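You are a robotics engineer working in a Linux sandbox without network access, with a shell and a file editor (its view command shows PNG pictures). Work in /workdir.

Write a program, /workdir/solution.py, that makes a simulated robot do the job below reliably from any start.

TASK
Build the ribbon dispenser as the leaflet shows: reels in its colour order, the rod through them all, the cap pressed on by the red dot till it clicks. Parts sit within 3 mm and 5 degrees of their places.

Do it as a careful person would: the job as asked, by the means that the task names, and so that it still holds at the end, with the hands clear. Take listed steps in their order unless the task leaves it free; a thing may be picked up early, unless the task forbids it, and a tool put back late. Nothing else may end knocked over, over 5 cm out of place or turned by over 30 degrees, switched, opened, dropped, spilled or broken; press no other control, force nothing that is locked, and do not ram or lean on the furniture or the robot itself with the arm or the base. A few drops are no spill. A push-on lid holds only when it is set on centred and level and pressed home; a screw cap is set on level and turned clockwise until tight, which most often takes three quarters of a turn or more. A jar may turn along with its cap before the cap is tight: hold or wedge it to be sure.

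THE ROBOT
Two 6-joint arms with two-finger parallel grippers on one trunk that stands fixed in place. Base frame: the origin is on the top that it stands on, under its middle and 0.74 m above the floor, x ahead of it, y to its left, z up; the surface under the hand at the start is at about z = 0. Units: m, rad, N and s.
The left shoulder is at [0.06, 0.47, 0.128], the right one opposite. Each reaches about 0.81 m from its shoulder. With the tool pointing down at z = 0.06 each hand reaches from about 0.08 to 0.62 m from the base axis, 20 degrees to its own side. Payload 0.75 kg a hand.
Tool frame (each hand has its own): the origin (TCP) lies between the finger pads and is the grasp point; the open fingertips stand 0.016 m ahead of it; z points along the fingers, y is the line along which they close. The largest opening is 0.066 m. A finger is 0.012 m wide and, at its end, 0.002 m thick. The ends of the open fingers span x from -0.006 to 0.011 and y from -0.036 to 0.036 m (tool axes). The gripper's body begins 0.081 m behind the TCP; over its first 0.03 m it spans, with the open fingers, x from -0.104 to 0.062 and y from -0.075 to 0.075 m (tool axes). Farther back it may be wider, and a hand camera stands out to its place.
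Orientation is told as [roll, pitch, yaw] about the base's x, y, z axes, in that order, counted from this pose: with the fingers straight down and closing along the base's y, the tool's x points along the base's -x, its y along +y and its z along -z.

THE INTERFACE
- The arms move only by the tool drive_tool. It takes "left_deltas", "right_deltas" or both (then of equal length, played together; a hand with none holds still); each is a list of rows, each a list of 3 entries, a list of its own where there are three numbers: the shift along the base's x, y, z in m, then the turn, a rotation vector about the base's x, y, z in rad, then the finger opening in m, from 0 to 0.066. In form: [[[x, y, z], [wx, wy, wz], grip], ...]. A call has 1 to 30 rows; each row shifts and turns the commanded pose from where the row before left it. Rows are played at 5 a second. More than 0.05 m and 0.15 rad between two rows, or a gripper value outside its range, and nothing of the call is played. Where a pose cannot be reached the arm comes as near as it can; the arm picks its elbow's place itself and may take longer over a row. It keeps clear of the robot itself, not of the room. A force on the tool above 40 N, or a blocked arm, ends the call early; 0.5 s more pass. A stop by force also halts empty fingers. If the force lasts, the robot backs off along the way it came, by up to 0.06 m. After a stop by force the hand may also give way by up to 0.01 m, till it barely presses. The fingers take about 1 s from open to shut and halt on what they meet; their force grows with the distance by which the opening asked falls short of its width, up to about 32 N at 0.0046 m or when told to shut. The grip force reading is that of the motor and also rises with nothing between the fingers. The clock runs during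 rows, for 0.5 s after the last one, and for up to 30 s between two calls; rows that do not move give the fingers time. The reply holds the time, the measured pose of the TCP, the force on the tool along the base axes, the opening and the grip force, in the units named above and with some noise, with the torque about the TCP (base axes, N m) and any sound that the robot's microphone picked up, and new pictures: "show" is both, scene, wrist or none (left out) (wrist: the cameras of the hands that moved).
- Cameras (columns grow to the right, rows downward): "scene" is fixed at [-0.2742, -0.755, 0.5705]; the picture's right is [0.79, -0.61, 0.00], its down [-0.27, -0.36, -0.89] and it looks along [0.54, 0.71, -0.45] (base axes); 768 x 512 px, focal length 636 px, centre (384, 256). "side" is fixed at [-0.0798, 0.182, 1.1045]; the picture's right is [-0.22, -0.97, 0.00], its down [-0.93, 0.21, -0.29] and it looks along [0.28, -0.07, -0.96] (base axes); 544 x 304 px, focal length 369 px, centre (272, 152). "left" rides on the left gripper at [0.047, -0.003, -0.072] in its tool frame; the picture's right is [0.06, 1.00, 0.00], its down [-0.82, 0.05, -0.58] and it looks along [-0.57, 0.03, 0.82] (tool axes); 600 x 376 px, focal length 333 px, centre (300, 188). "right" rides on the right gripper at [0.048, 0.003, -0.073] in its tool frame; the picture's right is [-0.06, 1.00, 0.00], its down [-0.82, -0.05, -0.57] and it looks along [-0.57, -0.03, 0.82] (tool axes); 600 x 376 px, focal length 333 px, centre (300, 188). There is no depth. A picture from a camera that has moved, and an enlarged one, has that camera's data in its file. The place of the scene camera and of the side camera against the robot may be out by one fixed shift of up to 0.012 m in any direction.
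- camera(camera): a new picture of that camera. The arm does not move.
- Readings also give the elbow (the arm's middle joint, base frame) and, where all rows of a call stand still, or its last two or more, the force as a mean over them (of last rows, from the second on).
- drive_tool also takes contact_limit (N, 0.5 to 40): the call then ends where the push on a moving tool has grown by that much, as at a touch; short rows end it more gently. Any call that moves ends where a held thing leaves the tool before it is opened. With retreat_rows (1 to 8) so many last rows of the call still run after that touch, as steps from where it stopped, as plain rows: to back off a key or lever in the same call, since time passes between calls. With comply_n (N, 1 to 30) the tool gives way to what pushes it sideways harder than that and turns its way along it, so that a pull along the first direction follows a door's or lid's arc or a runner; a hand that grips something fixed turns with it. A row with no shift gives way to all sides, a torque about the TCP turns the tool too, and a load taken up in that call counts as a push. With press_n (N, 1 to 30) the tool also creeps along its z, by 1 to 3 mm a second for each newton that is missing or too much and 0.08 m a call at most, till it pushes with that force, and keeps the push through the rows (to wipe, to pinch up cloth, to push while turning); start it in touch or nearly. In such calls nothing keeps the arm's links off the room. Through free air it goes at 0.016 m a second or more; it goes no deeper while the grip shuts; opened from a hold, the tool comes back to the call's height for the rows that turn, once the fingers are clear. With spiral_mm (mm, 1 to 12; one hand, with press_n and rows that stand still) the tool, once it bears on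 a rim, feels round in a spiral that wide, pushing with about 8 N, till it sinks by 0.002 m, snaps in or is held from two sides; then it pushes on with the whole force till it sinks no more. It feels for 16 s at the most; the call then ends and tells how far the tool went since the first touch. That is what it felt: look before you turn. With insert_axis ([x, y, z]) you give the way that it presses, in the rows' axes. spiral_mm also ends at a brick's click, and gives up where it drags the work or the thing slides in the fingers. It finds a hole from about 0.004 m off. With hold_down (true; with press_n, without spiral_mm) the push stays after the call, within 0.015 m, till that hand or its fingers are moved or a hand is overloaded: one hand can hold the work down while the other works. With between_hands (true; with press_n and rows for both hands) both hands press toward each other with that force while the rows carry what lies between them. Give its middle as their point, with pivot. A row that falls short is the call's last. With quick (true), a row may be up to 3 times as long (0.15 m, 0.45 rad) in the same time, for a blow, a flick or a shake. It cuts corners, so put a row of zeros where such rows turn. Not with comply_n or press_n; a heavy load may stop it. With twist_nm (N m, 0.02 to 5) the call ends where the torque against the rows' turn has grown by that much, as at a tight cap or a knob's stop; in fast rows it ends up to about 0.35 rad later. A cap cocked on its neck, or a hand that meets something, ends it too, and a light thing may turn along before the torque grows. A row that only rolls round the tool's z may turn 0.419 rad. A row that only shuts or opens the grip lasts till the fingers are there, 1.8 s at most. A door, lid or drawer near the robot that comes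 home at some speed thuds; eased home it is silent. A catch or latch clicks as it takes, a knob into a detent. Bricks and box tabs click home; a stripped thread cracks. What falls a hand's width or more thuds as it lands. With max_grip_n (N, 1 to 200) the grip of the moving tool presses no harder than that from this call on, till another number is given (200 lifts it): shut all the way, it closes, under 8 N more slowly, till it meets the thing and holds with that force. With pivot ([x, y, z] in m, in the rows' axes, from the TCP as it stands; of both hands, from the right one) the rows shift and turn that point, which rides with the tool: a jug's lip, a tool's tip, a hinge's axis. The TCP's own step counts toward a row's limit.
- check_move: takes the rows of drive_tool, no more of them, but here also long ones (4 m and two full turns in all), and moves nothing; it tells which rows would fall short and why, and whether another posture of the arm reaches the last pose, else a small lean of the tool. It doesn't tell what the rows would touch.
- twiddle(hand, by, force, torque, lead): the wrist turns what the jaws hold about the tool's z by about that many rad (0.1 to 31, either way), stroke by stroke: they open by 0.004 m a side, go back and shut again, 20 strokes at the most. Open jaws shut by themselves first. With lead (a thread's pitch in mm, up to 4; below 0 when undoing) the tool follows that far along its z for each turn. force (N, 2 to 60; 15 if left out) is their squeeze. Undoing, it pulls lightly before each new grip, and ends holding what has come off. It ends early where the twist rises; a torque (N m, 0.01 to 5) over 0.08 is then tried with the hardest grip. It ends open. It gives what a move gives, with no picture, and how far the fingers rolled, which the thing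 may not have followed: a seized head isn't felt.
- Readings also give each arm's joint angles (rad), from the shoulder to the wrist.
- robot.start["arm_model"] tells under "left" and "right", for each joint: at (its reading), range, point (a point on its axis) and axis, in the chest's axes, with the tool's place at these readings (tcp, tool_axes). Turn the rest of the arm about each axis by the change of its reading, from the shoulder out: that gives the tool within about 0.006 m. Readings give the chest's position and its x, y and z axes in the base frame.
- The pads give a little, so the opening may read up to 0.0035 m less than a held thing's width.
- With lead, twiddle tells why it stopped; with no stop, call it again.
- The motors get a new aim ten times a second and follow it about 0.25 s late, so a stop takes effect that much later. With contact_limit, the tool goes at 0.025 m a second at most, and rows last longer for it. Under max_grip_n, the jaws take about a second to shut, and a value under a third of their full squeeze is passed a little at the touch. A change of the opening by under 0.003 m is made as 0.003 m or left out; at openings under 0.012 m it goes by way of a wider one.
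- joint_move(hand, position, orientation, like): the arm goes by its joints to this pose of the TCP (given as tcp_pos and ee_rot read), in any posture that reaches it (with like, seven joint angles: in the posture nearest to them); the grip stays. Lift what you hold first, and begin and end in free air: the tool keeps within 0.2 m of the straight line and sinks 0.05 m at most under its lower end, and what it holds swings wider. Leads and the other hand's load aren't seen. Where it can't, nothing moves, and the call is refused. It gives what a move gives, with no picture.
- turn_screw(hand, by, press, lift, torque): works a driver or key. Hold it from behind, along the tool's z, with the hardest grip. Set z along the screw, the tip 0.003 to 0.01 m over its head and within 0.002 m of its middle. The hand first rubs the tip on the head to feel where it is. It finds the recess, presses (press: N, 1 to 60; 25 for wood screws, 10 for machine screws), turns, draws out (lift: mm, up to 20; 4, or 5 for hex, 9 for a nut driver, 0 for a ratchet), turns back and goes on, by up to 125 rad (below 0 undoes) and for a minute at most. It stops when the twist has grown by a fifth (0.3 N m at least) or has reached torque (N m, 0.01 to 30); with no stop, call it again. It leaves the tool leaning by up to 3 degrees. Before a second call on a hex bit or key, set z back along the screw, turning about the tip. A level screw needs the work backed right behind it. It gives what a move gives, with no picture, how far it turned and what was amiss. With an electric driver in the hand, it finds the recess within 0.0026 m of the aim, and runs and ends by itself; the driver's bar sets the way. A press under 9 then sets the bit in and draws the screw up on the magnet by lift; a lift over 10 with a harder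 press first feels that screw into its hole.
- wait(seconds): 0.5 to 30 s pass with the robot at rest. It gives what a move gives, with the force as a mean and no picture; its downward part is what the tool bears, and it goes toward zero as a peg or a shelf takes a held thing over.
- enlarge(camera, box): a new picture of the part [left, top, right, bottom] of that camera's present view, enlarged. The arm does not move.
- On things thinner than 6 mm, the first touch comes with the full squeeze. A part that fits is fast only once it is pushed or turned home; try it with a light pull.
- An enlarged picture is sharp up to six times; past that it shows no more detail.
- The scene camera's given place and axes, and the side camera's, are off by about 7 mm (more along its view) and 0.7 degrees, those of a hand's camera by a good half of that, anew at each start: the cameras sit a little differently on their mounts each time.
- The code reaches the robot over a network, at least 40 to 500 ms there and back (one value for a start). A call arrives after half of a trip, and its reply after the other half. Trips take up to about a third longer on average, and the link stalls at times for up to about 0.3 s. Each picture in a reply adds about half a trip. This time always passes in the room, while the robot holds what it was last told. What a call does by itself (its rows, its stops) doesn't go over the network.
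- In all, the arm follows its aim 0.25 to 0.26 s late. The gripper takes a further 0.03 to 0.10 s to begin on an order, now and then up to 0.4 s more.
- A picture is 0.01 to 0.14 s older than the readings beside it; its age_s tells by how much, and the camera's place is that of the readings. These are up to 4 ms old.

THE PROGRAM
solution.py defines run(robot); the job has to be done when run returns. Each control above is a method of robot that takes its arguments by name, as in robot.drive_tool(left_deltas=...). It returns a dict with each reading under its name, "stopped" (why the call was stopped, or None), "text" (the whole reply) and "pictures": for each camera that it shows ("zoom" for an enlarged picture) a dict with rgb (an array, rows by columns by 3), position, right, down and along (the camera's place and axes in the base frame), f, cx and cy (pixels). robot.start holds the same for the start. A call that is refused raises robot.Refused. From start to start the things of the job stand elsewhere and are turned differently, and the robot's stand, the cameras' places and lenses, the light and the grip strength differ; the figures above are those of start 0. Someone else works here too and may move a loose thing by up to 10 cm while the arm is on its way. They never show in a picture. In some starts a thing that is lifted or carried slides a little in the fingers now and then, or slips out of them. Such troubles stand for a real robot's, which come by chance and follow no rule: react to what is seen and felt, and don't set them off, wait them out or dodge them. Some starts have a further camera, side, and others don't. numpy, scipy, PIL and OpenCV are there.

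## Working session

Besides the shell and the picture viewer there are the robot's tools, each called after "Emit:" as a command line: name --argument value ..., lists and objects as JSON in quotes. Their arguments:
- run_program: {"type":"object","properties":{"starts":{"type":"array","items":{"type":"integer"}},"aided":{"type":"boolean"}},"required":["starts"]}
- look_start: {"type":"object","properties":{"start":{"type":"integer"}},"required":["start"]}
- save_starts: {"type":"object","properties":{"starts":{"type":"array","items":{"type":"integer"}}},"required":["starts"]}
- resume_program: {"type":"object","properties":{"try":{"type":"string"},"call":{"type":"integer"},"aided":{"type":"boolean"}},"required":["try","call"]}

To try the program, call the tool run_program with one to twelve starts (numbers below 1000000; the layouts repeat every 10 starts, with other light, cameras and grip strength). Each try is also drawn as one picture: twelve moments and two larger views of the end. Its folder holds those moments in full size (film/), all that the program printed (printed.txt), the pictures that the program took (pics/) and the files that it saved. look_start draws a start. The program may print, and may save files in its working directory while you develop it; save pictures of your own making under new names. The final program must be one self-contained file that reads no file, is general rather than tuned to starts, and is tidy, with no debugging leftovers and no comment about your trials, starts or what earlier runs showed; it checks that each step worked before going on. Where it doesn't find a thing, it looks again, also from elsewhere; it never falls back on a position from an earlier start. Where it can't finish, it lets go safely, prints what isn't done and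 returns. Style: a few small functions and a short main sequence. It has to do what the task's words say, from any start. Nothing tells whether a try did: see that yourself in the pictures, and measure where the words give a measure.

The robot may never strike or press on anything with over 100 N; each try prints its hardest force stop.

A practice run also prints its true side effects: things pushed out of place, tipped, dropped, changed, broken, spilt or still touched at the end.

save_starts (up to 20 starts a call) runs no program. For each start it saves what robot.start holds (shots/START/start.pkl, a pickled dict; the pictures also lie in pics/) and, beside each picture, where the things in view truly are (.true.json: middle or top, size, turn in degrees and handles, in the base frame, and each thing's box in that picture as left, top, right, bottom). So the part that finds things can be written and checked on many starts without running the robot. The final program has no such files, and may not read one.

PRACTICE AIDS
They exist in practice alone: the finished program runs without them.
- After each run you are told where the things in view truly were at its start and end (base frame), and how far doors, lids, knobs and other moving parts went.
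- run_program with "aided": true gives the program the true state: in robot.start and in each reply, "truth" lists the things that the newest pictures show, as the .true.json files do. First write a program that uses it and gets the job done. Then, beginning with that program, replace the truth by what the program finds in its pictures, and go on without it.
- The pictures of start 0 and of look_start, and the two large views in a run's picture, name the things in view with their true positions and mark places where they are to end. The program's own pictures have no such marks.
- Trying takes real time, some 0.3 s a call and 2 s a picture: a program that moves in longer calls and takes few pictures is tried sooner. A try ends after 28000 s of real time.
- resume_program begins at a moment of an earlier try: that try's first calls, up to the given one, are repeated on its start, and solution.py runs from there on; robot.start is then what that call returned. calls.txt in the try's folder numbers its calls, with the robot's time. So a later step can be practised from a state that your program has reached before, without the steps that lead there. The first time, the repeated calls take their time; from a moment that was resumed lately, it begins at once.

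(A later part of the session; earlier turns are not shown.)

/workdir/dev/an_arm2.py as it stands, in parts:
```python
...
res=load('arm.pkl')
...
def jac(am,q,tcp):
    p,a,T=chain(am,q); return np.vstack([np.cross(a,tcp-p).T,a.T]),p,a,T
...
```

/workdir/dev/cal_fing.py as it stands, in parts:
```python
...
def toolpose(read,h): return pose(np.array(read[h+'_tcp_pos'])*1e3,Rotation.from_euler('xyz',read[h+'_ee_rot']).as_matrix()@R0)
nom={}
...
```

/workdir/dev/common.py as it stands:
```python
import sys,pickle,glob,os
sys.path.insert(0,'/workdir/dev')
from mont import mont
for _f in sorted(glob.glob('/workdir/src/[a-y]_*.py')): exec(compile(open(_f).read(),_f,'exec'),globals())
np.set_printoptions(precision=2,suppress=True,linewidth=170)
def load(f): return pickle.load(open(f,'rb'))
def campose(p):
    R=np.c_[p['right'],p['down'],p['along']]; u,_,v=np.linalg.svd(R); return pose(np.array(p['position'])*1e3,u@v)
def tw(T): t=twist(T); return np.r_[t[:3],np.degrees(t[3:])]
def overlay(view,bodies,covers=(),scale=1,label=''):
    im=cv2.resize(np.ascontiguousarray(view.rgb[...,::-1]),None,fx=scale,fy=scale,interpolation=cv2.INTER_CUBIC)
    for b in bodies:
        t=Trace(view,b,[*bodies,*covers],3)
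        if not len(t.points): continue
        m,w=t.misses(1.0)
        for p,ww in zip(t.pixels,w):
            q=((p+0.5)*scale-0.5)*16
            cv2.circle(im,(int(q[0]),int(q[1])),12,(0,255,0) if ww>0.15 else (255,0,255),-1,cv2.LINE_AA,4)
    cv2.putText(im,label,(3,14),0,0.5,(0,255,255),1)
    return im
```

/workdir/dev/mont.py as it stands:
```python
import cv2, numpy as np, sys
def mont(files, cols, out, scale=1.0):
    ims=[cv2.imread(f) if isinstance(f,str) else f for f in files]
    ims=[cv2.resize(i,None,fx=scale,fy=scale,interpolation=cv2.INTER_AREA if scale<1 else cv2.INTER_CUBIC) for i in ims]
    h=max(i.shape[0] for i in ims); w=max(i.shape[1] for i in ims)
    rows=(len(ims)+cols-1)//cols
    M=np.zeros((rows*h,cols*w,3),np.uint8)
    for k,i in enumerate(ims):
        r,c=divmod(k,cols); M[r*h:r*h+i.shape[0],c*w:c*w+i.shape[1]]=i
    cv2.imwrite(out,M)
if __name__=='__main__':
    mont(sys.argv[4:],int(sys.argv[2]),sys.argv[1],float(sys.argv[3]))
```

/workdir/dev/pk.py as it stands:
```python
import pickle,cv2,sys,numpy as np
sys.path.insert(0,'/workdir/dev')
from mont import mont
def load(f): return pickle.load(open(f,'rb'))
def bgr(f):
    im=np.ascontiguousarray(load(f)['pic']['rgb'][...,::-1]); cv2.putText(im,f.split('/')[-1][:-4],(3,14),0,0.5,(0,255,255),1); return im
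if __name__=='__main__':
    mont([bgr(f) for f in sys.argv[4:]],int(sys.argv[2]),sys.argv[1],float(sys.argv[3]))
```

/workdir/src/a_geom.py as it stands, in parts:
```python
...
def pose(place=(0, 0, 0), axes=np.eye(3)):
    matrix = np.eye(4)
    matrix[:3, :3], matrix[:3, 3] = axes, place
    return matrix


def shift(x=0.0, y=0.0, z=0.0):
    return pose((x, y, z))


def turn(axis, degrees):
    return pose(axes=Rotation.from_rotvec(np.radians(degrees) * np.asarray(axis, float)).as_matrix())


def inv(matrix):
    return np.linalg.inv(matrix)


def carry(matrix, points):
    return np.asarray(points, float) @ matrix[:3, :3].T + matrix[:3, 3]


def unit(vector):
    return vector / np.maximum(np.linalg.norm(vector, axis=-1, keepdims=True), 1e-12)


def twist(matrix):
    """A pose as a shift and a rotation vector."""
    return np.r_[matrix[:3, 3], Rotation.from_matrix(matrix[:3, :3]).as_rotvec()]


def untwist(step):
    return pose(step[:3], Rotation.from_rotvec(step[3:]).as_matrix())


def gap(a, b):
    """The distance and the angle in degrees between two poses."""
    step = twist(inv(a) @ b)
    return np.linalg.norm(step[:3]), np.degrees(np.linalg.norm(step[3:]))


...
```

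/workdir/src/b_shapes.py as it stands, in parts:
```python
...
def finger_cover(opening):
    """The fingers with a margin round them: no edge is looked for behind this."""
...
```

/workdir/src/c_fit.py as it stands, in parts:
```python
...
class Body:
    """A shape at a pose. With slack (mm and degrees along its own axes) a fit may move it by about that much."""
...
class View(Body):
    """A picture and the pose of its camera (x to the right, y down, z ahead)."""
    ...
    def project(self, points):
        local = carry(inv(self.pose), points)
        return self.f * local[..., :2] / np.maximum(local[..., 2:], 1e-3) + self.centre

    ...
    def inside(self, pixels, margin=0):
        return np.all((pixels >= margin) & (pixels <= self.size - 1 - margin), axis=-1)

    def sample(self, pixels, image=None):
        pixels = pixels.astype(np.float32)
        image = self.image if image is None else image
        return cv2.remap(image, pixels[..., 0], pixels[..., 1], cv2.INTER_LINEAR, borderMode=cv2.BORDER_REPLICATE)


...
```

View /workdir/dev/m1.png

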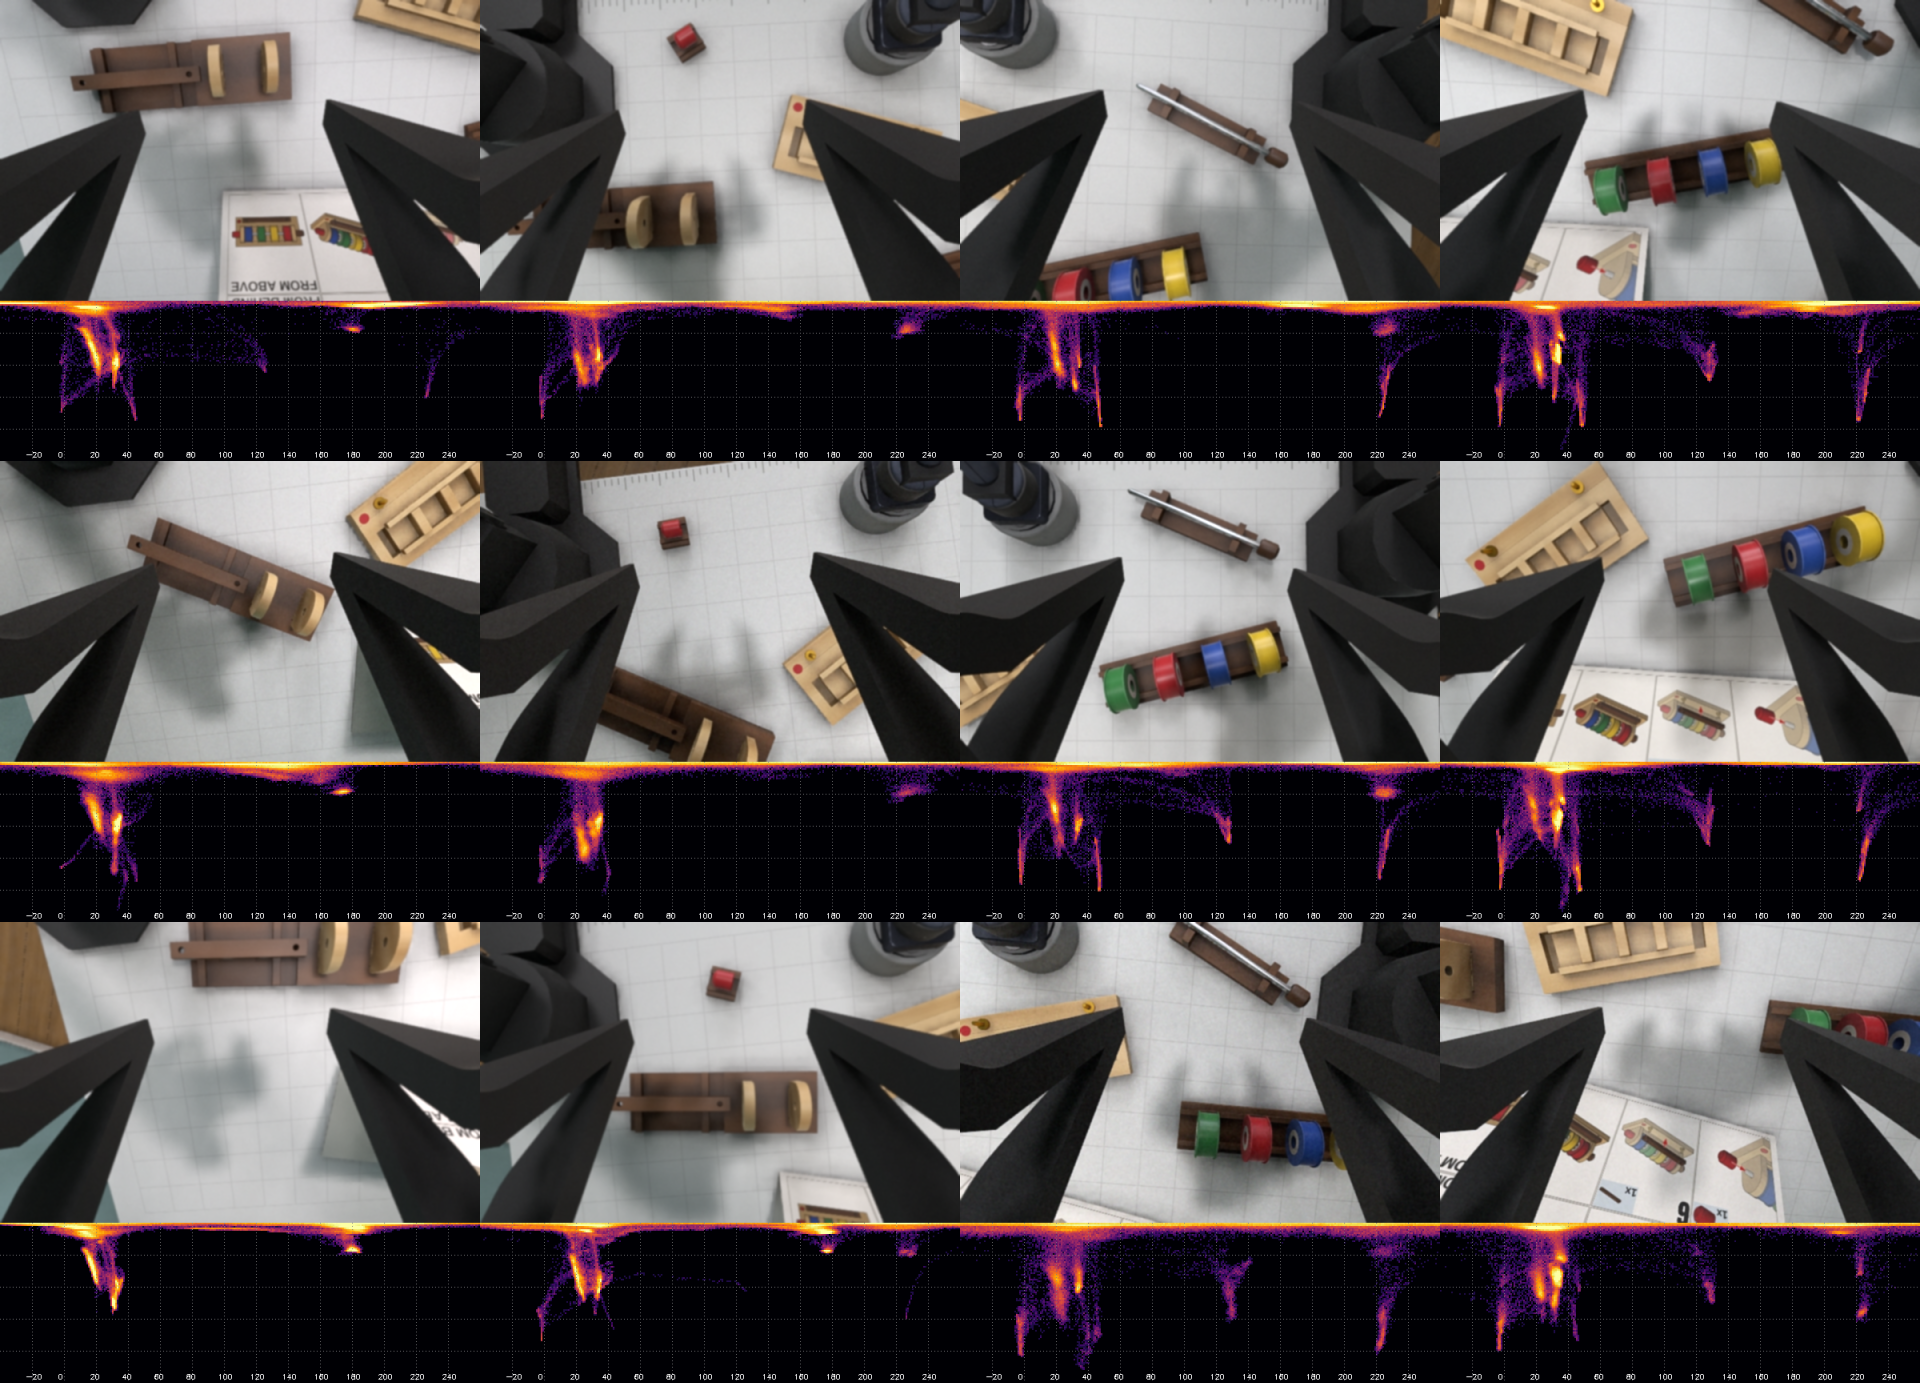

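```bash
cd /workdir/dev && cat > an_arm5.py <<'EOF'
from an_arm2 import *
for s,h in[(2,'right'),(5,'right'),(8,'left'),(8,'right'),(2,'left')]:
    L=[l for l in load(f'/workdir/runs/005_start{s}/log.pkl') if l['h']==h]; rows,am,E=res[s,h]
    A=[];Fs=[];Ms=[];Js=[]
    for i,l in enumerate(L[19:44]):
        R=toolpose(l['read'],h); q=l['read'][h+'_joint angles']; J,p,a,_=jac(am,q,R[:3,3])
        e=np.linalg.solve(J,np.r_[l['p']*1e3-R[:3,3],Rotation.from_matrix(l['R']@R[:3,:3].T).as_rotvec()])*1e3
        A.append(e); Fs.append(l['read'].get(h+'_mean force',l['read'][h+'_force'])); Ms.append(l['read'][h+'_moment']); Js.append(J)
    A=np.array(A);Fs=np.array(Fs);Ms=np.array(Ms); J=np.mean(Js,0); J[:3]/=1e3
    X_=np.c_[A-A.mean(0),np.ones(len(A))]
    Cf=np.linalg.lstsq(X_,Fs,rcond=None)[0]; Cm=np.linalg.lstsq(X_,Ms,rcond=None)[0]
    print(s,h,'resF',(Fs-X_@Cf).std(0),'resM',(Ms-X_@Cm).std(0))
    print(' dF/de',Cf[:6].T,sep='\n'); print(' Jv^T dF/de (Nm/rad)',(J[:3].T@Cf[:6].T*1e3).round(0),sep='\n')
    if s==2 and h=='right': print(J); print(Cm[:6].T*1e3)
EOF
python3 an_arm5.py
```

```text
2 right resF [0.47 1.6  0.6 ] resM [0.1  0.06 0.03]
 dF/de
[[ 0.23 -0.07  0.24 -0.05  0.07  0.02]
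 [ 0.4  -0.29  0.97 -0.23  0.31 -0.09]
 [ 0.16  0.13  0.45 -0.09  0.   -0.05]]
 Jv^T dF/de (Nm/rad)
[[ -70.    8.  -36.    7.   -7.  -14.]
 [ -78.  -49. -210.   41.   -7.   22.]
 [-177.   50. -419.   93.  -93.   38.]
 [ -15.    0.   22.   -5.    5.  -10.]
 [ -90.   60. -199.   47.  -64.   16.]
 [  -0.    0.   -0.    0.   -0.    0.]]
[[-0.42 -0.   -0.07 -0.18 -0.06 -0.  ]
 [ 0.07 -0.02 -0.28  0.05 -0.19 -0.  ]
 [ 0.   -0.43 -0.29  0.03  0.    0.  ]
 [ 0.   -0.97 -0.97  0.22 -0.95 -0.15]
 [ 0.    0.23  0.23  0.92  0.28  0.04]
 [ 1.    0.    0.   -0.31  0.16 -0.99]]
[[-22.62  -0.08 -12.72   5.35  35.81   9.08]
 [  3.13  -1.19   1.86  -5.57 -10.94   3.96]
 [  4.15   0.75   5.79   2.62  -0.51   5.32]]
5 right resF [0.66 1.97 0.73] resM [0.08 0.05 0.02]
 dF/de
[[-0.08 -0.07  0.38 -0.08  0.15  0.13]
 [-0.54 -0.22  1.18 -0.28  0.58  0.29]
 [-0.16  0.14  0.53 -0.07  0.18  0.1 ]]
 Jv^T dF/de (Nm/rad)
[[ -34.    1.  -16.   -1.    9.  -20.]
 [  79.  -56. -257.   38.  -89.  -51.]
 [ 184.   26. -472.   97. -208. -111.]
 [ -27.   -0.   24.   -6.   18.   -2.]
 [ 100.   50. -229.   55. -113.  -59.]
 [   0.    0.   -0.    0.   -0.   -0.]]
8 left resF [0.58 2.53 0.74] resM [0.08 0.04 0.03]
 dF/de
[[ 0.19 -0.09  0.22  0.14  0.09  0.02]
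 [-0.24  0.43 -0.99 -0.36 -0.3   0.15]
 [ 0.16  0.1   0.48  0.12  0.1  -0.07]]
 Jv^T dF/de (Nm/rad)
[[ -68.   14.  -35.  -38.  -20.  -18.]
 [ -80.  -32. -243.  -66.  -53.   35.]
 [-125.   98. -426. -144. -117.   59.]
 [ -17.   -1.   23.   -4.    2.  -13.]
 [ -55.   88. -200.  -76.  -62.   27.]
 [  -0.    0.   -0.   -0.   -0.    0.]]
8 right resF [0.94 4.4  1.29] resM [0.14 0.05 0.03]
 dF/de
[[ 0.21 -0.08  0.05  0.2  -0.12  0.06]
 [ 0.08 -0.43  0.16  0.74 -0.72  0.27]
 [-0.01  0.07  0.09  0.23 -0.37  0.06]]
 Jv^T dF/de (Nm/rad)
[[ -97.   11.  -17.  -50.   13.  -11.]
 [   1.  -23.  -50. -133.  201.  -37.]
 [ -27.   86.  -65. -247.  278.  -82.]
 [ -37.   -1.   -1.    0.  -19.    2.]
 [ -25.   88.  -31. -147.  138.  -53.]
 [  -0.   -0.    0.    0.   -0.    0.]]
2 left resF [0.66 3.14 0.99] resM [0.09 0.05 0.02]
 dF/de
[[ 0.24 -0.06  0.29 -0.09  0.13 -0.06]
 [-0.39  0.33 -1.6   0.4  -0.85  0.29]
 [ 0.11  0.09  0.55 -0.17  0.18 -0.07]]
 Jv^T dF/de (Nm/rad)
[[ -95.   11.  -41.   21.   -8.   10.]
 [ -68.  -40. -328.  101. -118.   47.]
 [-123.   46. -503.  136. -237.   84.]
 [ -27.    3.   22.   -3.   14.   -2.]
 [ -82.   68. -309.   77. -166.   56.]
 [  -0.    0.   -0.    0.   -0.    0.]]
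```

```bash
cd /workdir && python3 - <<'EOF'
import pickle,numpy as np
for s in range(20):
    st=pickle.load(open(f'shots/{s}/start.pkl','rb'))
    print(s,st['left_tcp_pos'],np.degrees(st['left_ee_rot']).round(0),st['right_tcp_pos'],np.degrees(st['right_ee_rot']).round(0),st['chest position'],st['left_opening'],st['pictures']['left']['f'])
print(st['pictures']['left'].keys(), {k:v for k,v in st['pictures']['left'].items() if k!='rgb'})
EOF
cd dev; python3 -c "
from cal_fing import *
for h in nom: print(h,nom[h].round(4), twist(nom[h]))
"; python3 pk.py m1.png 3 1 ../runs/004_start4/{d0z,d1z,d2z,d3z,d4z,k0z,k3z,r1z}.pkl; python3 mont.py m2.png 2 1 ../runs/002_start4/z7.png ../runs/002_start4/z6.png ../runs/002_start4/z8.png ../runs/002_start4/z9.png
```

```text
0 [0.3234, 0.495, 0.2836] [0. 1. 0.] [0.3959, -0.4696, 0.2044] [ 0.  1. -0.] [-0.0001, 0.0001, 0.128] 0.0659 332.9
1 [0.2712, 0.2282, 0.3348] [0. 0. 0.] [0.3522, -0.0387, 0.215] [-1.  0.  0.] [0.0, 0.0001, 0.1279] 0.066 332.9
2 [0.362, 0.2099, 0.2163] [0. 1. 0.] [0.3469, -0.0716, 0.2145] [-1.  1.  0.] [0.0001, -0.0, 0.1279] 0.066 332.9
3 [0.3243, 0.2651, 0.2809] [ 0.  0. -0.] [0.288, -0.0345, 0.2148] [-1.  0.  0.] [0.0, -0.0001, 0.128] 0.066 332.9
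4 [0.3302, 0.3491, 0.3236] [ 0.  0. -0.] [0.3955, -0.4704, 0.2043] [-0.  1. -0.] [0.0, 0.0001, 0.128] 0.0661 332.9
5 [0.3445, 0.2868, 0.2437] [ 0.  1. -0.] [0.351, -0.0447, 0.214] [-1.  1.  0.] [-0.0001, -0.0, 0.1282] 0.066 332.9
6 [0.3075, 0.4009, 0.346] [ 0.  0. -0.] [0.3961, -0.4699, 0.2042] [-0.  1.  0.] [-0.0001, -0.0001, 0.128] 0.0659 332.9
7 [0.3664, 0.3164, 0.2659] [0. 1. 0.] [0.2897, -0.005, 0.214] [-1.  0.  0.] [-0.0001, -0.0, 0.128] 0.0661 332.9
8 [0.3825, 0.4132, 0.3035] [0. 1. 0.] [0.3957, -0.4698, 0.2049] [-0.  1.  0.] [0.0001, 0.0, 0.1279] 0.0659 332.9
9 [0.3363, 0.3788, 0.3106] [0. 1. 0.] [0.3961, -0.4694, 0.2048] [0. 1. 0.] [-0.0001, -0.0, 0.128] 0.0659 332.9
10 [0.3157, 0.4759, 0.33] [0. 0. 0.] [0.2902, 0.0061, 0.2143] [-1.  0.  0.] [-0.0001, 0.0, 0.1279] 0.0659 332.9
11 [0.3193, 0.3766, 0.305] [0. 0. 0.] [0.3961, -0.4696, 0.205] [-0.  1.  0.] [0.0, 0.0, 0.128] 0.066 332.9
12 [0.2906, 0.2032, 0.2797] [ 0.  0. -0.] [0.3512, -0.0467, 0.2138] [-1.  1.  0.] [0.0001, -0.0002, 0.1282] 0.0661 332.9
13 [0.3543, 0.35, 0.2589] [ 0.  0. -0.] [0.29, -0.0121, 0.2149] [-1.  0.  0.] [0.0, -0.0, 0.128] 0.066 332.9
14 [0.3326, 0.3417, 0.2788] [ 0.  0. -0.] [0.3955, -0.4705, 0.2044] [-0.  1. -0.] [-0.0, -0.0001, 0.1279] 0.0661 332.9
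15 [0.3802, 0.3883, 0.2753] [ 0.  1. -0.] [0.3958, -0.4703, 0.2042] [-0.  1.  0.] [0.0001, -0.0, 0.1278] 0.066 332.9
16 [0.2633, 0.3258, 0.3384] [ 0.  0. -0.] [0.3963, -0.4699, 0.2043] [-0.  1.  0.] [-0.0, -0.0, 0.128] 0.066 332.9
17 [0.4006, 0.396, 0.2652] [0. 1. 0.] [0.29, -0.0002, 0.2139] [-1.  0.  0.] [0.0, -0.0001, 0.1282] 0.0659 332.9
18 [0.314, 0.4451, 0.2969] [0. 0. 0.] [0.3959, -0.4699, 0.205] [-0.  1.  0.] [-0.0001, -0.0001, 0.128] 0.066 332.9
19 [0.2834, 0.4397, 0.3444] [ 0.  0. -0.] [0.3961, -0.4695, 0.2049] [0. 1. 0.] [-0.0001, 0.0001, 0.1281] 0.066 332.9
dict_keys(['position', 'right', 'down', 'along', 'f', 'cx', 'cy', 'age_s', 'rgb']) {'position': array([0.2369, 0.4371, 0.4185]), 'right': array([-5.990e-02,  9.982e-01, -3.000e-04]), 'down': array([0.8206, 0.0494, 0.5693]), 'along': array([ 0.5683,  0.0339, -0.8222]), 'f': 332.9, 'cx': 300.0, 'cy': 188.0, 'age_s': 0.023}
left [[  0.06  -0.82  -0.57  47.64]
 [  1.     0.05   0.03  -2.98]
 [ -0.    -0.57   0.82 -73.29]
 [  0.     0.     0.     1.  ]] [ 47.64  -2.98 -73.29  -0.49  -0.46   1.46]
right [[ -0.06  -0.82  -0.57  47.51]
 [  1.    -0.05  -0.03   2.9 ]
 [ -0.    -0.57   0.82 -74.02]
 [  0.     0.     0.     1.  ]] [ 47.51   2.9  -74.02  -0.47  -0.5    1.57]
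```

View /workdir/dev/m1.png

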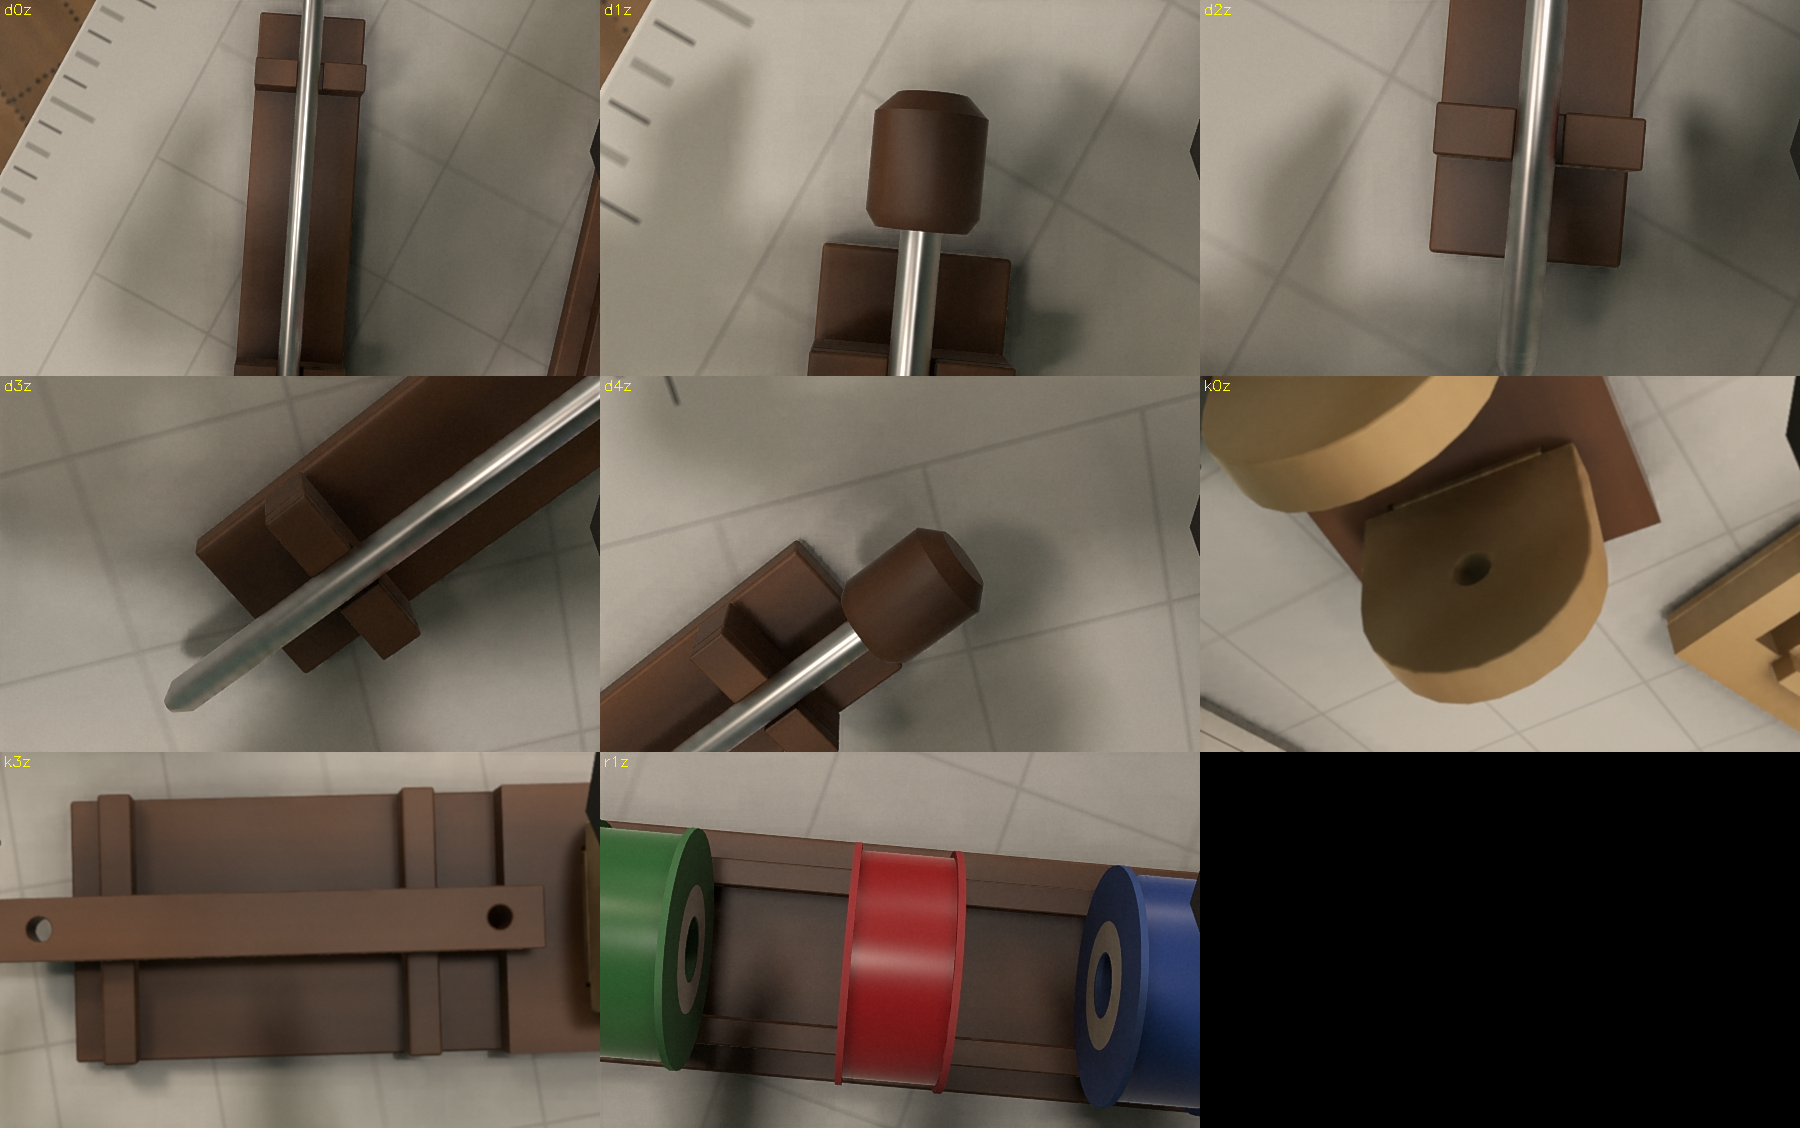

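View /workdir/dev/m2.png

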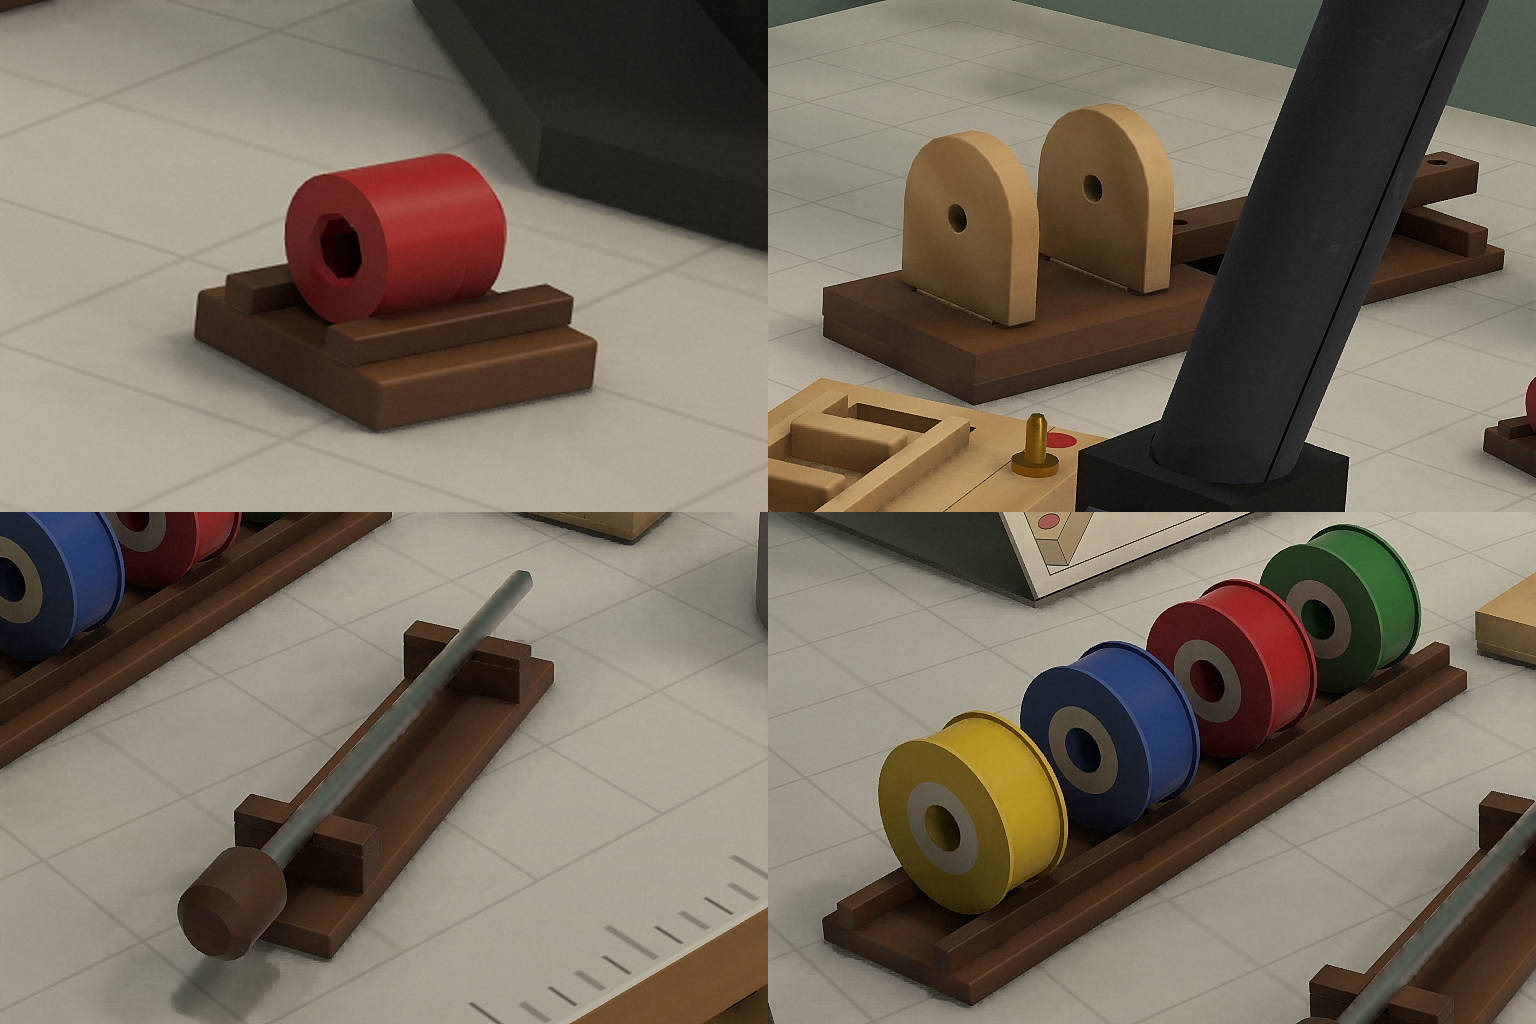

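```bash
cd /workdir && python3 - <<'EOF'
s=open('src/a_geom.py').read()
s=s.replace('''def turn(axis, degrees):
    return pose(axes=Rotation.from_rotvec(np.radians(degrees) * np.asarray(axis, float)).as_matrix())
''','''def spin(vector):
    return cv2.Rodrigues(np.asarray(vector, float))[0]


def turn(axis, degrees):
    return pose(axes=spin(np.radians(degrees) * axis))
''')
s=s.replace('''    return pose(step[:3], Rotation.from_rotvec(step[3:]).as_matrix())
''','''    return pose(step[:3], spin(step[3:]))


def way(start, end):
    """The shift and the rotation vector, both along the robot's axes, that lead from one pose to another."""
    return np.r_[end[:3, 3] - start[:3, 3], Rotation.from_matrix(end[:3, :3] @ start[:3, :3].T).as_rotvec()]


def moved(start, step):
    return pose(start[:3, 3] + step[:3], spin(step[3:]) @ start[:3, :3])
''')
open('src/a_geom.py','w').write(s)
EOF
cat > src/d_arm.py <<'EOF'


# ---------------------------------------------------------------- the arms

OPEN = 66.0
JOINTS = [0, 1, 3, 4, 5, 6]
DEAD_BAND = np.array([4.5, 16, 10, 2, 4, 2]) / 1000
CAMERA_MOUNT = {"left": untwist(np.array([47.6, -3.0, -73.3, -0.4895, -0.4612, 1.4606])),
                "right": untwist(np.array([47.6, 3.0, -73.8, -0.4718, -0.5006, 1.5735]))}


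class Trouble(Exception):
    """A step did not work."""


class Arm:
    """One arm. Its poses are true ones: the readings with the errors of the joints and the tool taken out."""

    def __init__(self, robot, side):
        self.robot, self.side = robot, side
        model, chest = robot.start["arm_model"][side], 1000 * np.array(robot.start["chest position"])
        self.pivots, self.axes = 1000 * np.array(model["point"])[JOINTS] + chest, unit(np.array(model["axis"])[JOINTS])
        self.zero, self.limits = np.array(model["at"])[JOINTS], np.array(model["range"])[JOINTS]
        self.home = pose(1000 * np.array(model["tcp"]) + chest,
                         Rotation.from_matrix(np.transpose(model["tool_axes"])).as_matrix())
        self.errors, self.band, self.grip, self.eye = np.zeros(12), DEAD_BAND.copy(), OPEN, CAMERA_MOUNT[side]
        self.read(robot.start)
        self.aim = self.joints

    def chain(self, joints):
        """The tool's pose at these joint angles, and how it moves with each of them."""
        frame, pivots, axes = np.eye(4), [], []
        for pivot, axis, angle in zip(self.pivots, self.axes, joints - self.zero):
            pivots.append(carry(frame, pivot))
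            axes.append(frame[:3, :3] @ axis)
            frame = frame @ pose(pivot, spin(angle * axis)) @ pose(-pivot)
        tool = frame @ self.home
        return tool, np.vstack([np.cross(axes, tool[:3, 3] - pivots).T, np.transpose(axes)])

    def solve(self, goal, joints):
        for _ in range(20):
            tool, slopes = self.chain(joints)
            step = np.linalg.solve(slopes, way(tool, goal))
            joints = joints + step / max(1, np.abs(step).max() / 0.3)
            if np.abs(step).max() < 1e-4:
                return joints
        raise Trouble(f"the {self.side} arm does not reach far enough")

    def read(self, reply):
        axes = Rotation.from_euler("xyz", reply[f"{self.side}_ee_rot"]).as_matrix() @ np.diag([-1, 1, -1])
        told = pose(1000 * np.array(reply[f"{self.side}_tcp_pos"]), axes)
        self.joints = self.solve(told, np.array(reply[f"{self.side}_joint angles"])[JOINTS])
        self.opening, self.reply = 1000 * reply[f"{self.side}_opening"], reply

    @property
    def at(self):
        return self.chain(self.joints + self.errors[:6])[0] @ untwist(self.errors[6:])

    def path(self, goals, pace=25):
        """The joint readings, row by row, along straight lines through these poses."""
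        start, path = self.at, [self.joints]
        for goal in goals:
            step = way(start, goal)
            count = int(max(np.linalg.norm(step[:3]), 250 * np.linalg.norm(step[3:])) / pace) + 1
            for share in np.arange(1, count + 1) / count:
                tool = moved(start, share * step) @ inv(untwist(self.errors[6:]))
                path.append(self.solve(tool, path[-1] + self.errors[:6]) - self.errors[:6])
            start = goal
        if np.any(path[1:] < self.limits[:, 0] + 0.02) or np.any(path[1:] > self.limits[:, 1] - 0.02):
            raise Trouble(f"a joint of the {self.side} arm is at its end")
        return np.array(path)

    def rows(self, aims):
        tools, rows = [self.chain(aim)[0] for aim in (self.aim, *aims)], []
        for start, end in zip(tools, tools[1:]):
            step = way(start, end) * [0.001, 0.001, 0.001, 1, 1, 1]
            count = int(max(np.linalg.norm(step[:3]) / 0.049, np.linalg.norm(step[3:]) / 0.149)) + 1
            rows += [[(step[:3] / count).tolist(), (step[3:] / count).tolist(), self.grip / 1000]] * count
        return rows

    def send(self, aims, **options):
        """Play the aims, and tell whether all of them were played."""
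        rows = self.rows(aims)
        for first in range(0, len(rows), 30):
            self.read(self.robot.drive_tool(**{f"{self.side}_deltas": rows[first:first + 30]}, **options))
            if self.reply["stopped"] or "out of reach" in self.reply["text"]:
                self.aim = self.joints
                return False
        self.aim = aims[-1]
        return True

    def reaches(self, *goals):
        try:
            rows = self.rows(self.path(goals, pace=40)[1:])
        except Trouble:
            return False
        merged = [[np.sum([row[0] for row in part], axis=0).tolist(),
                   Rotation.from_matrix(np.linalg.multi_dot([np.eye(3), *[spin(row[1]) for row in part[::-1]]]))
                   .as_rotvec().tolist(), self.grip / 1000]
                  for part in (rows[i:i + len(rows) // 30 + 1] for i in range(0, len(rows), len(rows) // 30 + 1))]
        return "fall short" not in self.robot.check_move(**{f"{self.side}_deltas": merged})["text"]

    def move(self, *goals, pace=25, free=True):
        """Go through the poses. Each joint's aim leads by its dead band, which is learnt from moves in free air."""
        path = self.path(goals, pace)
        steps = np.diff(path, axis=0)
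        senses = np.sign(steps) * (np.abs(steps) > 0.0005)
        aims = list(path[1:] + senses * self.band)
        if not self.send([path[0] + senses[0] * self.band, *aims, aims[-1], aims[-1], path[-1]]):
            raise Trouble(f"the {self.side} arm was stopped: {self.reply['stopped'] or 'out of reach'}")
        if free:
            miss = np.clip((path[-1] - self.joints) * np.abs(senses[-1]), -2 * DEAD_BAND, 2 * DEAD_BAND)
            band = np.clip(self.band + senses[-1] * miss / 2, 0.5 * DEAD_BAND, 1.6 * DEAD_BAND)
            self.aim, self.band = self.aim - miss + senses[-1] * (band - self.band), band

    def settle(self, *goals, within=0.4, pace=25):
        """Go through the poses and end close to the last one."""
        self.move(*goals, pace=pace)
        for _ in range(6):
            distance, angle = gap(self.at, goals[-1])
            if max(distance, 2 * angle) < within:
                break
            self.move(goals[-1])

    def fingers(self, opening, **options):
        self.grip = opening
        self.send([self.aim] * 3, **options)

    def look(self):
        return View(self.robot.camera(camera=self.side)["pictures"][self.side], self.at @ self.eye)
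EOF
cd dev; python3 -c "
from cal_fing import *
np.set_printoptions(precision=4)
for h in nom: print(h,twist(nom[h]), tw(inv(nom[h])@CAMERA_MOUNT[h]))
"
```

```text
left [ 47.6367  -2.9801 -73.2855  -0.4902  -0.4611   1.4594] [-0.0221  0.0373  0.0085  0.0287 -0.0445  0.0523]
right [ 47.5076   2.9026 -74.0177  -0.4693  -0.4976   1.5743] [ 0.0917 -0.2054  0.1218 -0.2032 -0.0076 -0.0102]
```

```bash
cd /workdir && python3 - <<'EOF'
s=open('src/d_arm.py').read()
s=s.replace('-0.4895, -0.4612, 1.4606','-0.490, -0.461, 1.459').replace('[47.6, 3.0, -73.8, -0.4718, -0.5006, 1.5735]','[47.5, 2.9, -74.0, -0.469, -0.498, 1.574]')
a=s.index('    def rows(self, aims):'); b=s.index('    def move(self')
s=s[:a]+'''    def rows(self, aims, whole=False):
        tools, rows = [self.chain(aim)[0] for aim in (self.aim, *aims)], []
        for start, end in zip(tools, tools[1:]):
            step = way(start, end) * [0.001, 0.001, 0.001, 1, 1, 1]
            count = 1 if whole else int(max(np.linalg.norm(step[:3]) / 0.049, np.linalg.norm(step[3:]) / 0.149)) + 1
            rows += [[(step[:3] / count).tolist(), (step[3:] / count).tolist(), self.grip / 1000]] * count
        return rows

    def send(self, aims, **options):
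        """Play the aims, and tell whether all of them were played."""
        rows = self.rows(aims)
        for first in range(0, len(rows), 30):
            self.read(self.robot.drive_tool(**{f"{self.side}_deltas": rows[first:first + 30]}, **options))
            if self.reply["stopped"] or "out of reach" in self.reply["text"]:
                self.aim = self.joints
                return False
        self.aim = aims[-1]
        return True

    def reaches(self, *goals):
        try:
            rows = self.rows([self.path(goals[:count + 1])[-1] for count in range(len(goals))], whole=True)
        except Trouble:
            return False
        return "would fall short" not in self.robot.check_move(**{f"{self.side}_deltas": rows})["text"]

'''+s[b:]
open('src/d_arm.py','w').write(s)
EOF
cat > src/e_see.py <<'EOF'


# ---------------------------------------------------------------- finding things by colour and outline

HUES = {"red": (-2, 10, 0.35), "dark": (19, 10.5, 0.13), "pale": (34.5, 6.5, 0.18),
        "yellow": (48, 8, 0.35), "green": (128, 25, 0.2), "blue": (223, 15, 0.3)}
TABLE = np.mgrid[-90:430:5, -520:520:5].reshape(2, -1).T


def colour_mask(view, colour):
    """Where the picture has this colour, with the pale table top taken as white."""
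    image = cv2.GaussianBlur(view.rgb.astype(np.float32), (0, 0), 1) + 1
    low, high = image.min(axis=2), image.max(axis=2)
    white = np.median(image[(low > 0.6 * high) & (low >= 0.75 * np.percentile(low, 97))], axis=0)
    hue, saturation, value = cv2.split(cv2.cvtColor(image / white, cv2.COLOR_RGB2HSV))
    middle, width, least = HUES[colour]
    return (np.abs((hue - middle + 180) % 360 - 180) < width) & (saturation > least) & (value > 0.08)


def silhouette(view, bodies):
    mask = np.zeros(view.rgb.shape[:2], np.uint8)
    for body in bodies:
        for corners in body.shape.corners:
            pixels = view.project(carry(body.pose, corners))
            if np.abs(pixels).max() < 1e5:
                cv2.fillConvexPoly(mask, cv2.convexHull(pixels.round().astype(np.int32)), 1)
    return mask > 0


def colour_evidence(view, colour, covers):
    """+1 where the picture has the colour, -1 where it has not, 0 behind the covers and on its rim."""
    evidence = np.where(colour_mask(view, colour), 1, -1) * ~silhouette(view, covers)
    evidence[[0, -1]] = evidence[:, [0, -1]] = 0
    return evidence.astype(np.float32)


def probes(shape):
    """Points just inside a shape, and points on a wider outline round it."""
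    dots = shape.dots[np.linspace(0, len(shape.dots) - 1, 90).astype(int)]
    inner = dots[:, :3] - 2.5 * unit(dots[:, 6:9] + dots[:, 9:12])
    return inner, (dots[:, :3] + 12 * unit(dots[:, :3] - inner.mean(axis=0)))[::2]


def colour_guesses(view, shape, evidence, lie, count):
    """The poses, lying so on the table, at which the shape covers the colour best."""
    inner, outer = (carry(lie, points) for points in probes(shape))
    places = np.c_[TABLE, np.zeros(len(TABLE))]
    near = cv2.dilate(evidence, np.ones((9, 9)))
    pixels = view.project(places + inner.mean(axis=0) * Z)
    places = places[view.inside(pixels) & (view.sample(pixels.reshape(104, -1, 2), near).ravel() > 0)]
    scored = []
    for yaw in range(0, 360 if len(places) else 0, 10):
        turned = turn(Z, yaw) @ shift(*-inner.mean(axis=0)[:2])
        within, around = (view.sample(view.project(places[:, None] + carry(turned, points)), evidence)
                          for points in (inner, outer))
        scores = within.mean(axis=1) - 0.3 * around.mean(axis=1)
        scored += [(scores[i], pose(places[i]) @ turned @ lie) for i in np.argsort(-scores)[:40]]
    guesses = []
    for score, guess in sorted(scored, key=lambda entry: -entry[0]):
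        if score > 0.25 and len(guesses) < count and all(np.any(np.greater(gap(guess, g), (16, 15))) for g in guesses):
            guesses.append(guess)
    return guesses


def fitted(view, shape, guess, covers, slack, reaches=(10, 5, 3)):
    body = Body(shape, guess, slack)
    fit([view], [body], covers, reaches)
    return body


def search(view, shape, colour, lie, covers, count=8):
    """The best fit of the shape to a patch of its colour, or None."""
    evidence = colour_evidence(view, colour, covers)
    fits = [fitted(view, shape, guess, covers, (8, 8, 8, 2, 2, 8))
            for guess in colour_guesses(view, shape, evidence, lie, count)]
    return max(fits, key=lambda body: body.match * body.seen ** 0.25, default=None)
EOF
cat > dev/t_search.py <<'EOF'
from cal_fing import *
import time
ims=[]
K={'right':[('base',BASE,'pale',0),('cheek',CHEEK,'pale',49),('cheek',CHEEK,'pale',49),('board',BOARD,'dark',0),('cap',CAP,'red',20)],
   'left':[('base',BASE,'pale',0),('red',REEL,'red',38),('yellow',REEL,'yellow',38),('green',REEL,'green',38),('blue',REEL,'blue',38),('cradle',CRADLE,'dark',0),('rest',ROD_REST,'dark',0)]}
for s in(2,5,8):
  for h in('right','left'):
    for n in range(3):
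        d=load(f'/workdir/runs/005_start{s}/{h}_sv{n}.pkl'); R=toolpose(d['read'],h); v=View(d['pic'],R@nom[h]); cov=[Body(finger_cover(66),R)]; found=[]; txt=[]
        t0=time.time()
        for name,shape,col,z in K[h]:
            b=search(v,shape,col,shift(z=z),cov+found)
            if b is not None:
                txt.append(f'{name} {b.match:.2f}/{b.seen:.0f}')
                if b.match>0.6: found.append(b)
        print(s,h,n,txt,round(time.time()-t0,1)); ims.append(overlay(v,found,cov,1,f'{s} {h} {n}'))
mont(ims,3,'m1.png')
EOF
cd dev; python3 t_search.py
```

```text
2 right 0 ['base 0.74/74', 'cheek 0.99/49', 'cheek 0.98/50', 'board 0.84/251'] 0.9
2 right 1 ['base 0.28/275', 'cheek 0.93/71', 'cheek 0.86/77', 'board 0.89/115', 'cap 0.90/32'] 0.9
2 right 2 ['base 0.39/452', 'cheek 0.84/56', 'cheek 0.76/40', 'board 0.45/110'] 1.1
2 left 0 ['yellow 0.93/94'] 0.4
2 left 1 ['red 0.94/88', 'yellow 0.90/131', 'blue 0.90/111', 'cradle 0.68/196', 'rest 0.95/147'] 1.0
2 left 2 ['base 0.32/370', 'red 0.79/131', 'yellow 0.93/87', 'green 0.93/136', 'blue 0.90/128', 'cradle 0.84/232', 'rest 0.85/98'] 1.6
5 right 0 ['base 0.37/376', 'cheek 0.81/73', 'cheek 0.68/93', 'board 0.85/245'] 1.2
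5 right 1 ['base 0.35/167', 'cheek 0.84/51', 'cheek 0.73/22', 'board 0.60/195', 'cap 0.90/38'] 1.3
5 right 2 ['base 0.72/474', 'cheek 0.96/73', 'cheek 0.46/74'] 1.2
5 left 0 ['base 0.35/100', 'red 0.95/132', 'yellow 0.88/119', 'green 0.99/119', 'blue 0.94/140', 'cradle 0.93/172'] 1.1
5 left 1 ['red 0.94/127', 'yellow 0.88/129', 'green 0.96/135', 'blue 0.86/104', 'cradle 0.94/217', 'rest 0.93/147'] 1.3
5 left 2 ['base 0.96/317', 'red 0.94/119', 'yellow 0.96/168', 'green 0.89/106', 'blue 0.98/129', 'cradle 0.92/193'] 1.7
8 right 0 ['base 0.43/74', 'cheek 0.85/79', 'cheek 0.82/72', 'board 0.77/214'] 0.8
8 right 1 ['base 0.93/63', 'cheek 0.99/46', 'cheek 0.84/74', 'board 0.61/241', 'cap 0.83/39'] 1.1
8 right 2 ['base 0.39/222', 'cheek 0.86/78', 'cheek 0.80/74', 'board 0.79/255', 'cap 0.89/39'] 1.4
8 left 0 ['red 0.90/118', 'yellow 1.00/153', 'green 0.98/142', 'blue 0.97/146', 'cradle 0.95/263'] 1.1
8 left 1 ['base 0.63/107', 'red 0.95/133', 'green 0.93/130', 'blue 0.98/90', 'cradle 0.95/163', 'rest 0.92/138'] 1.5
8 left 2 ['base 0.50/333', 'red 0.81/122', 'green 0.53/134', 'blue 0.64/77', 'rest 0.66/100'] 1.3
```

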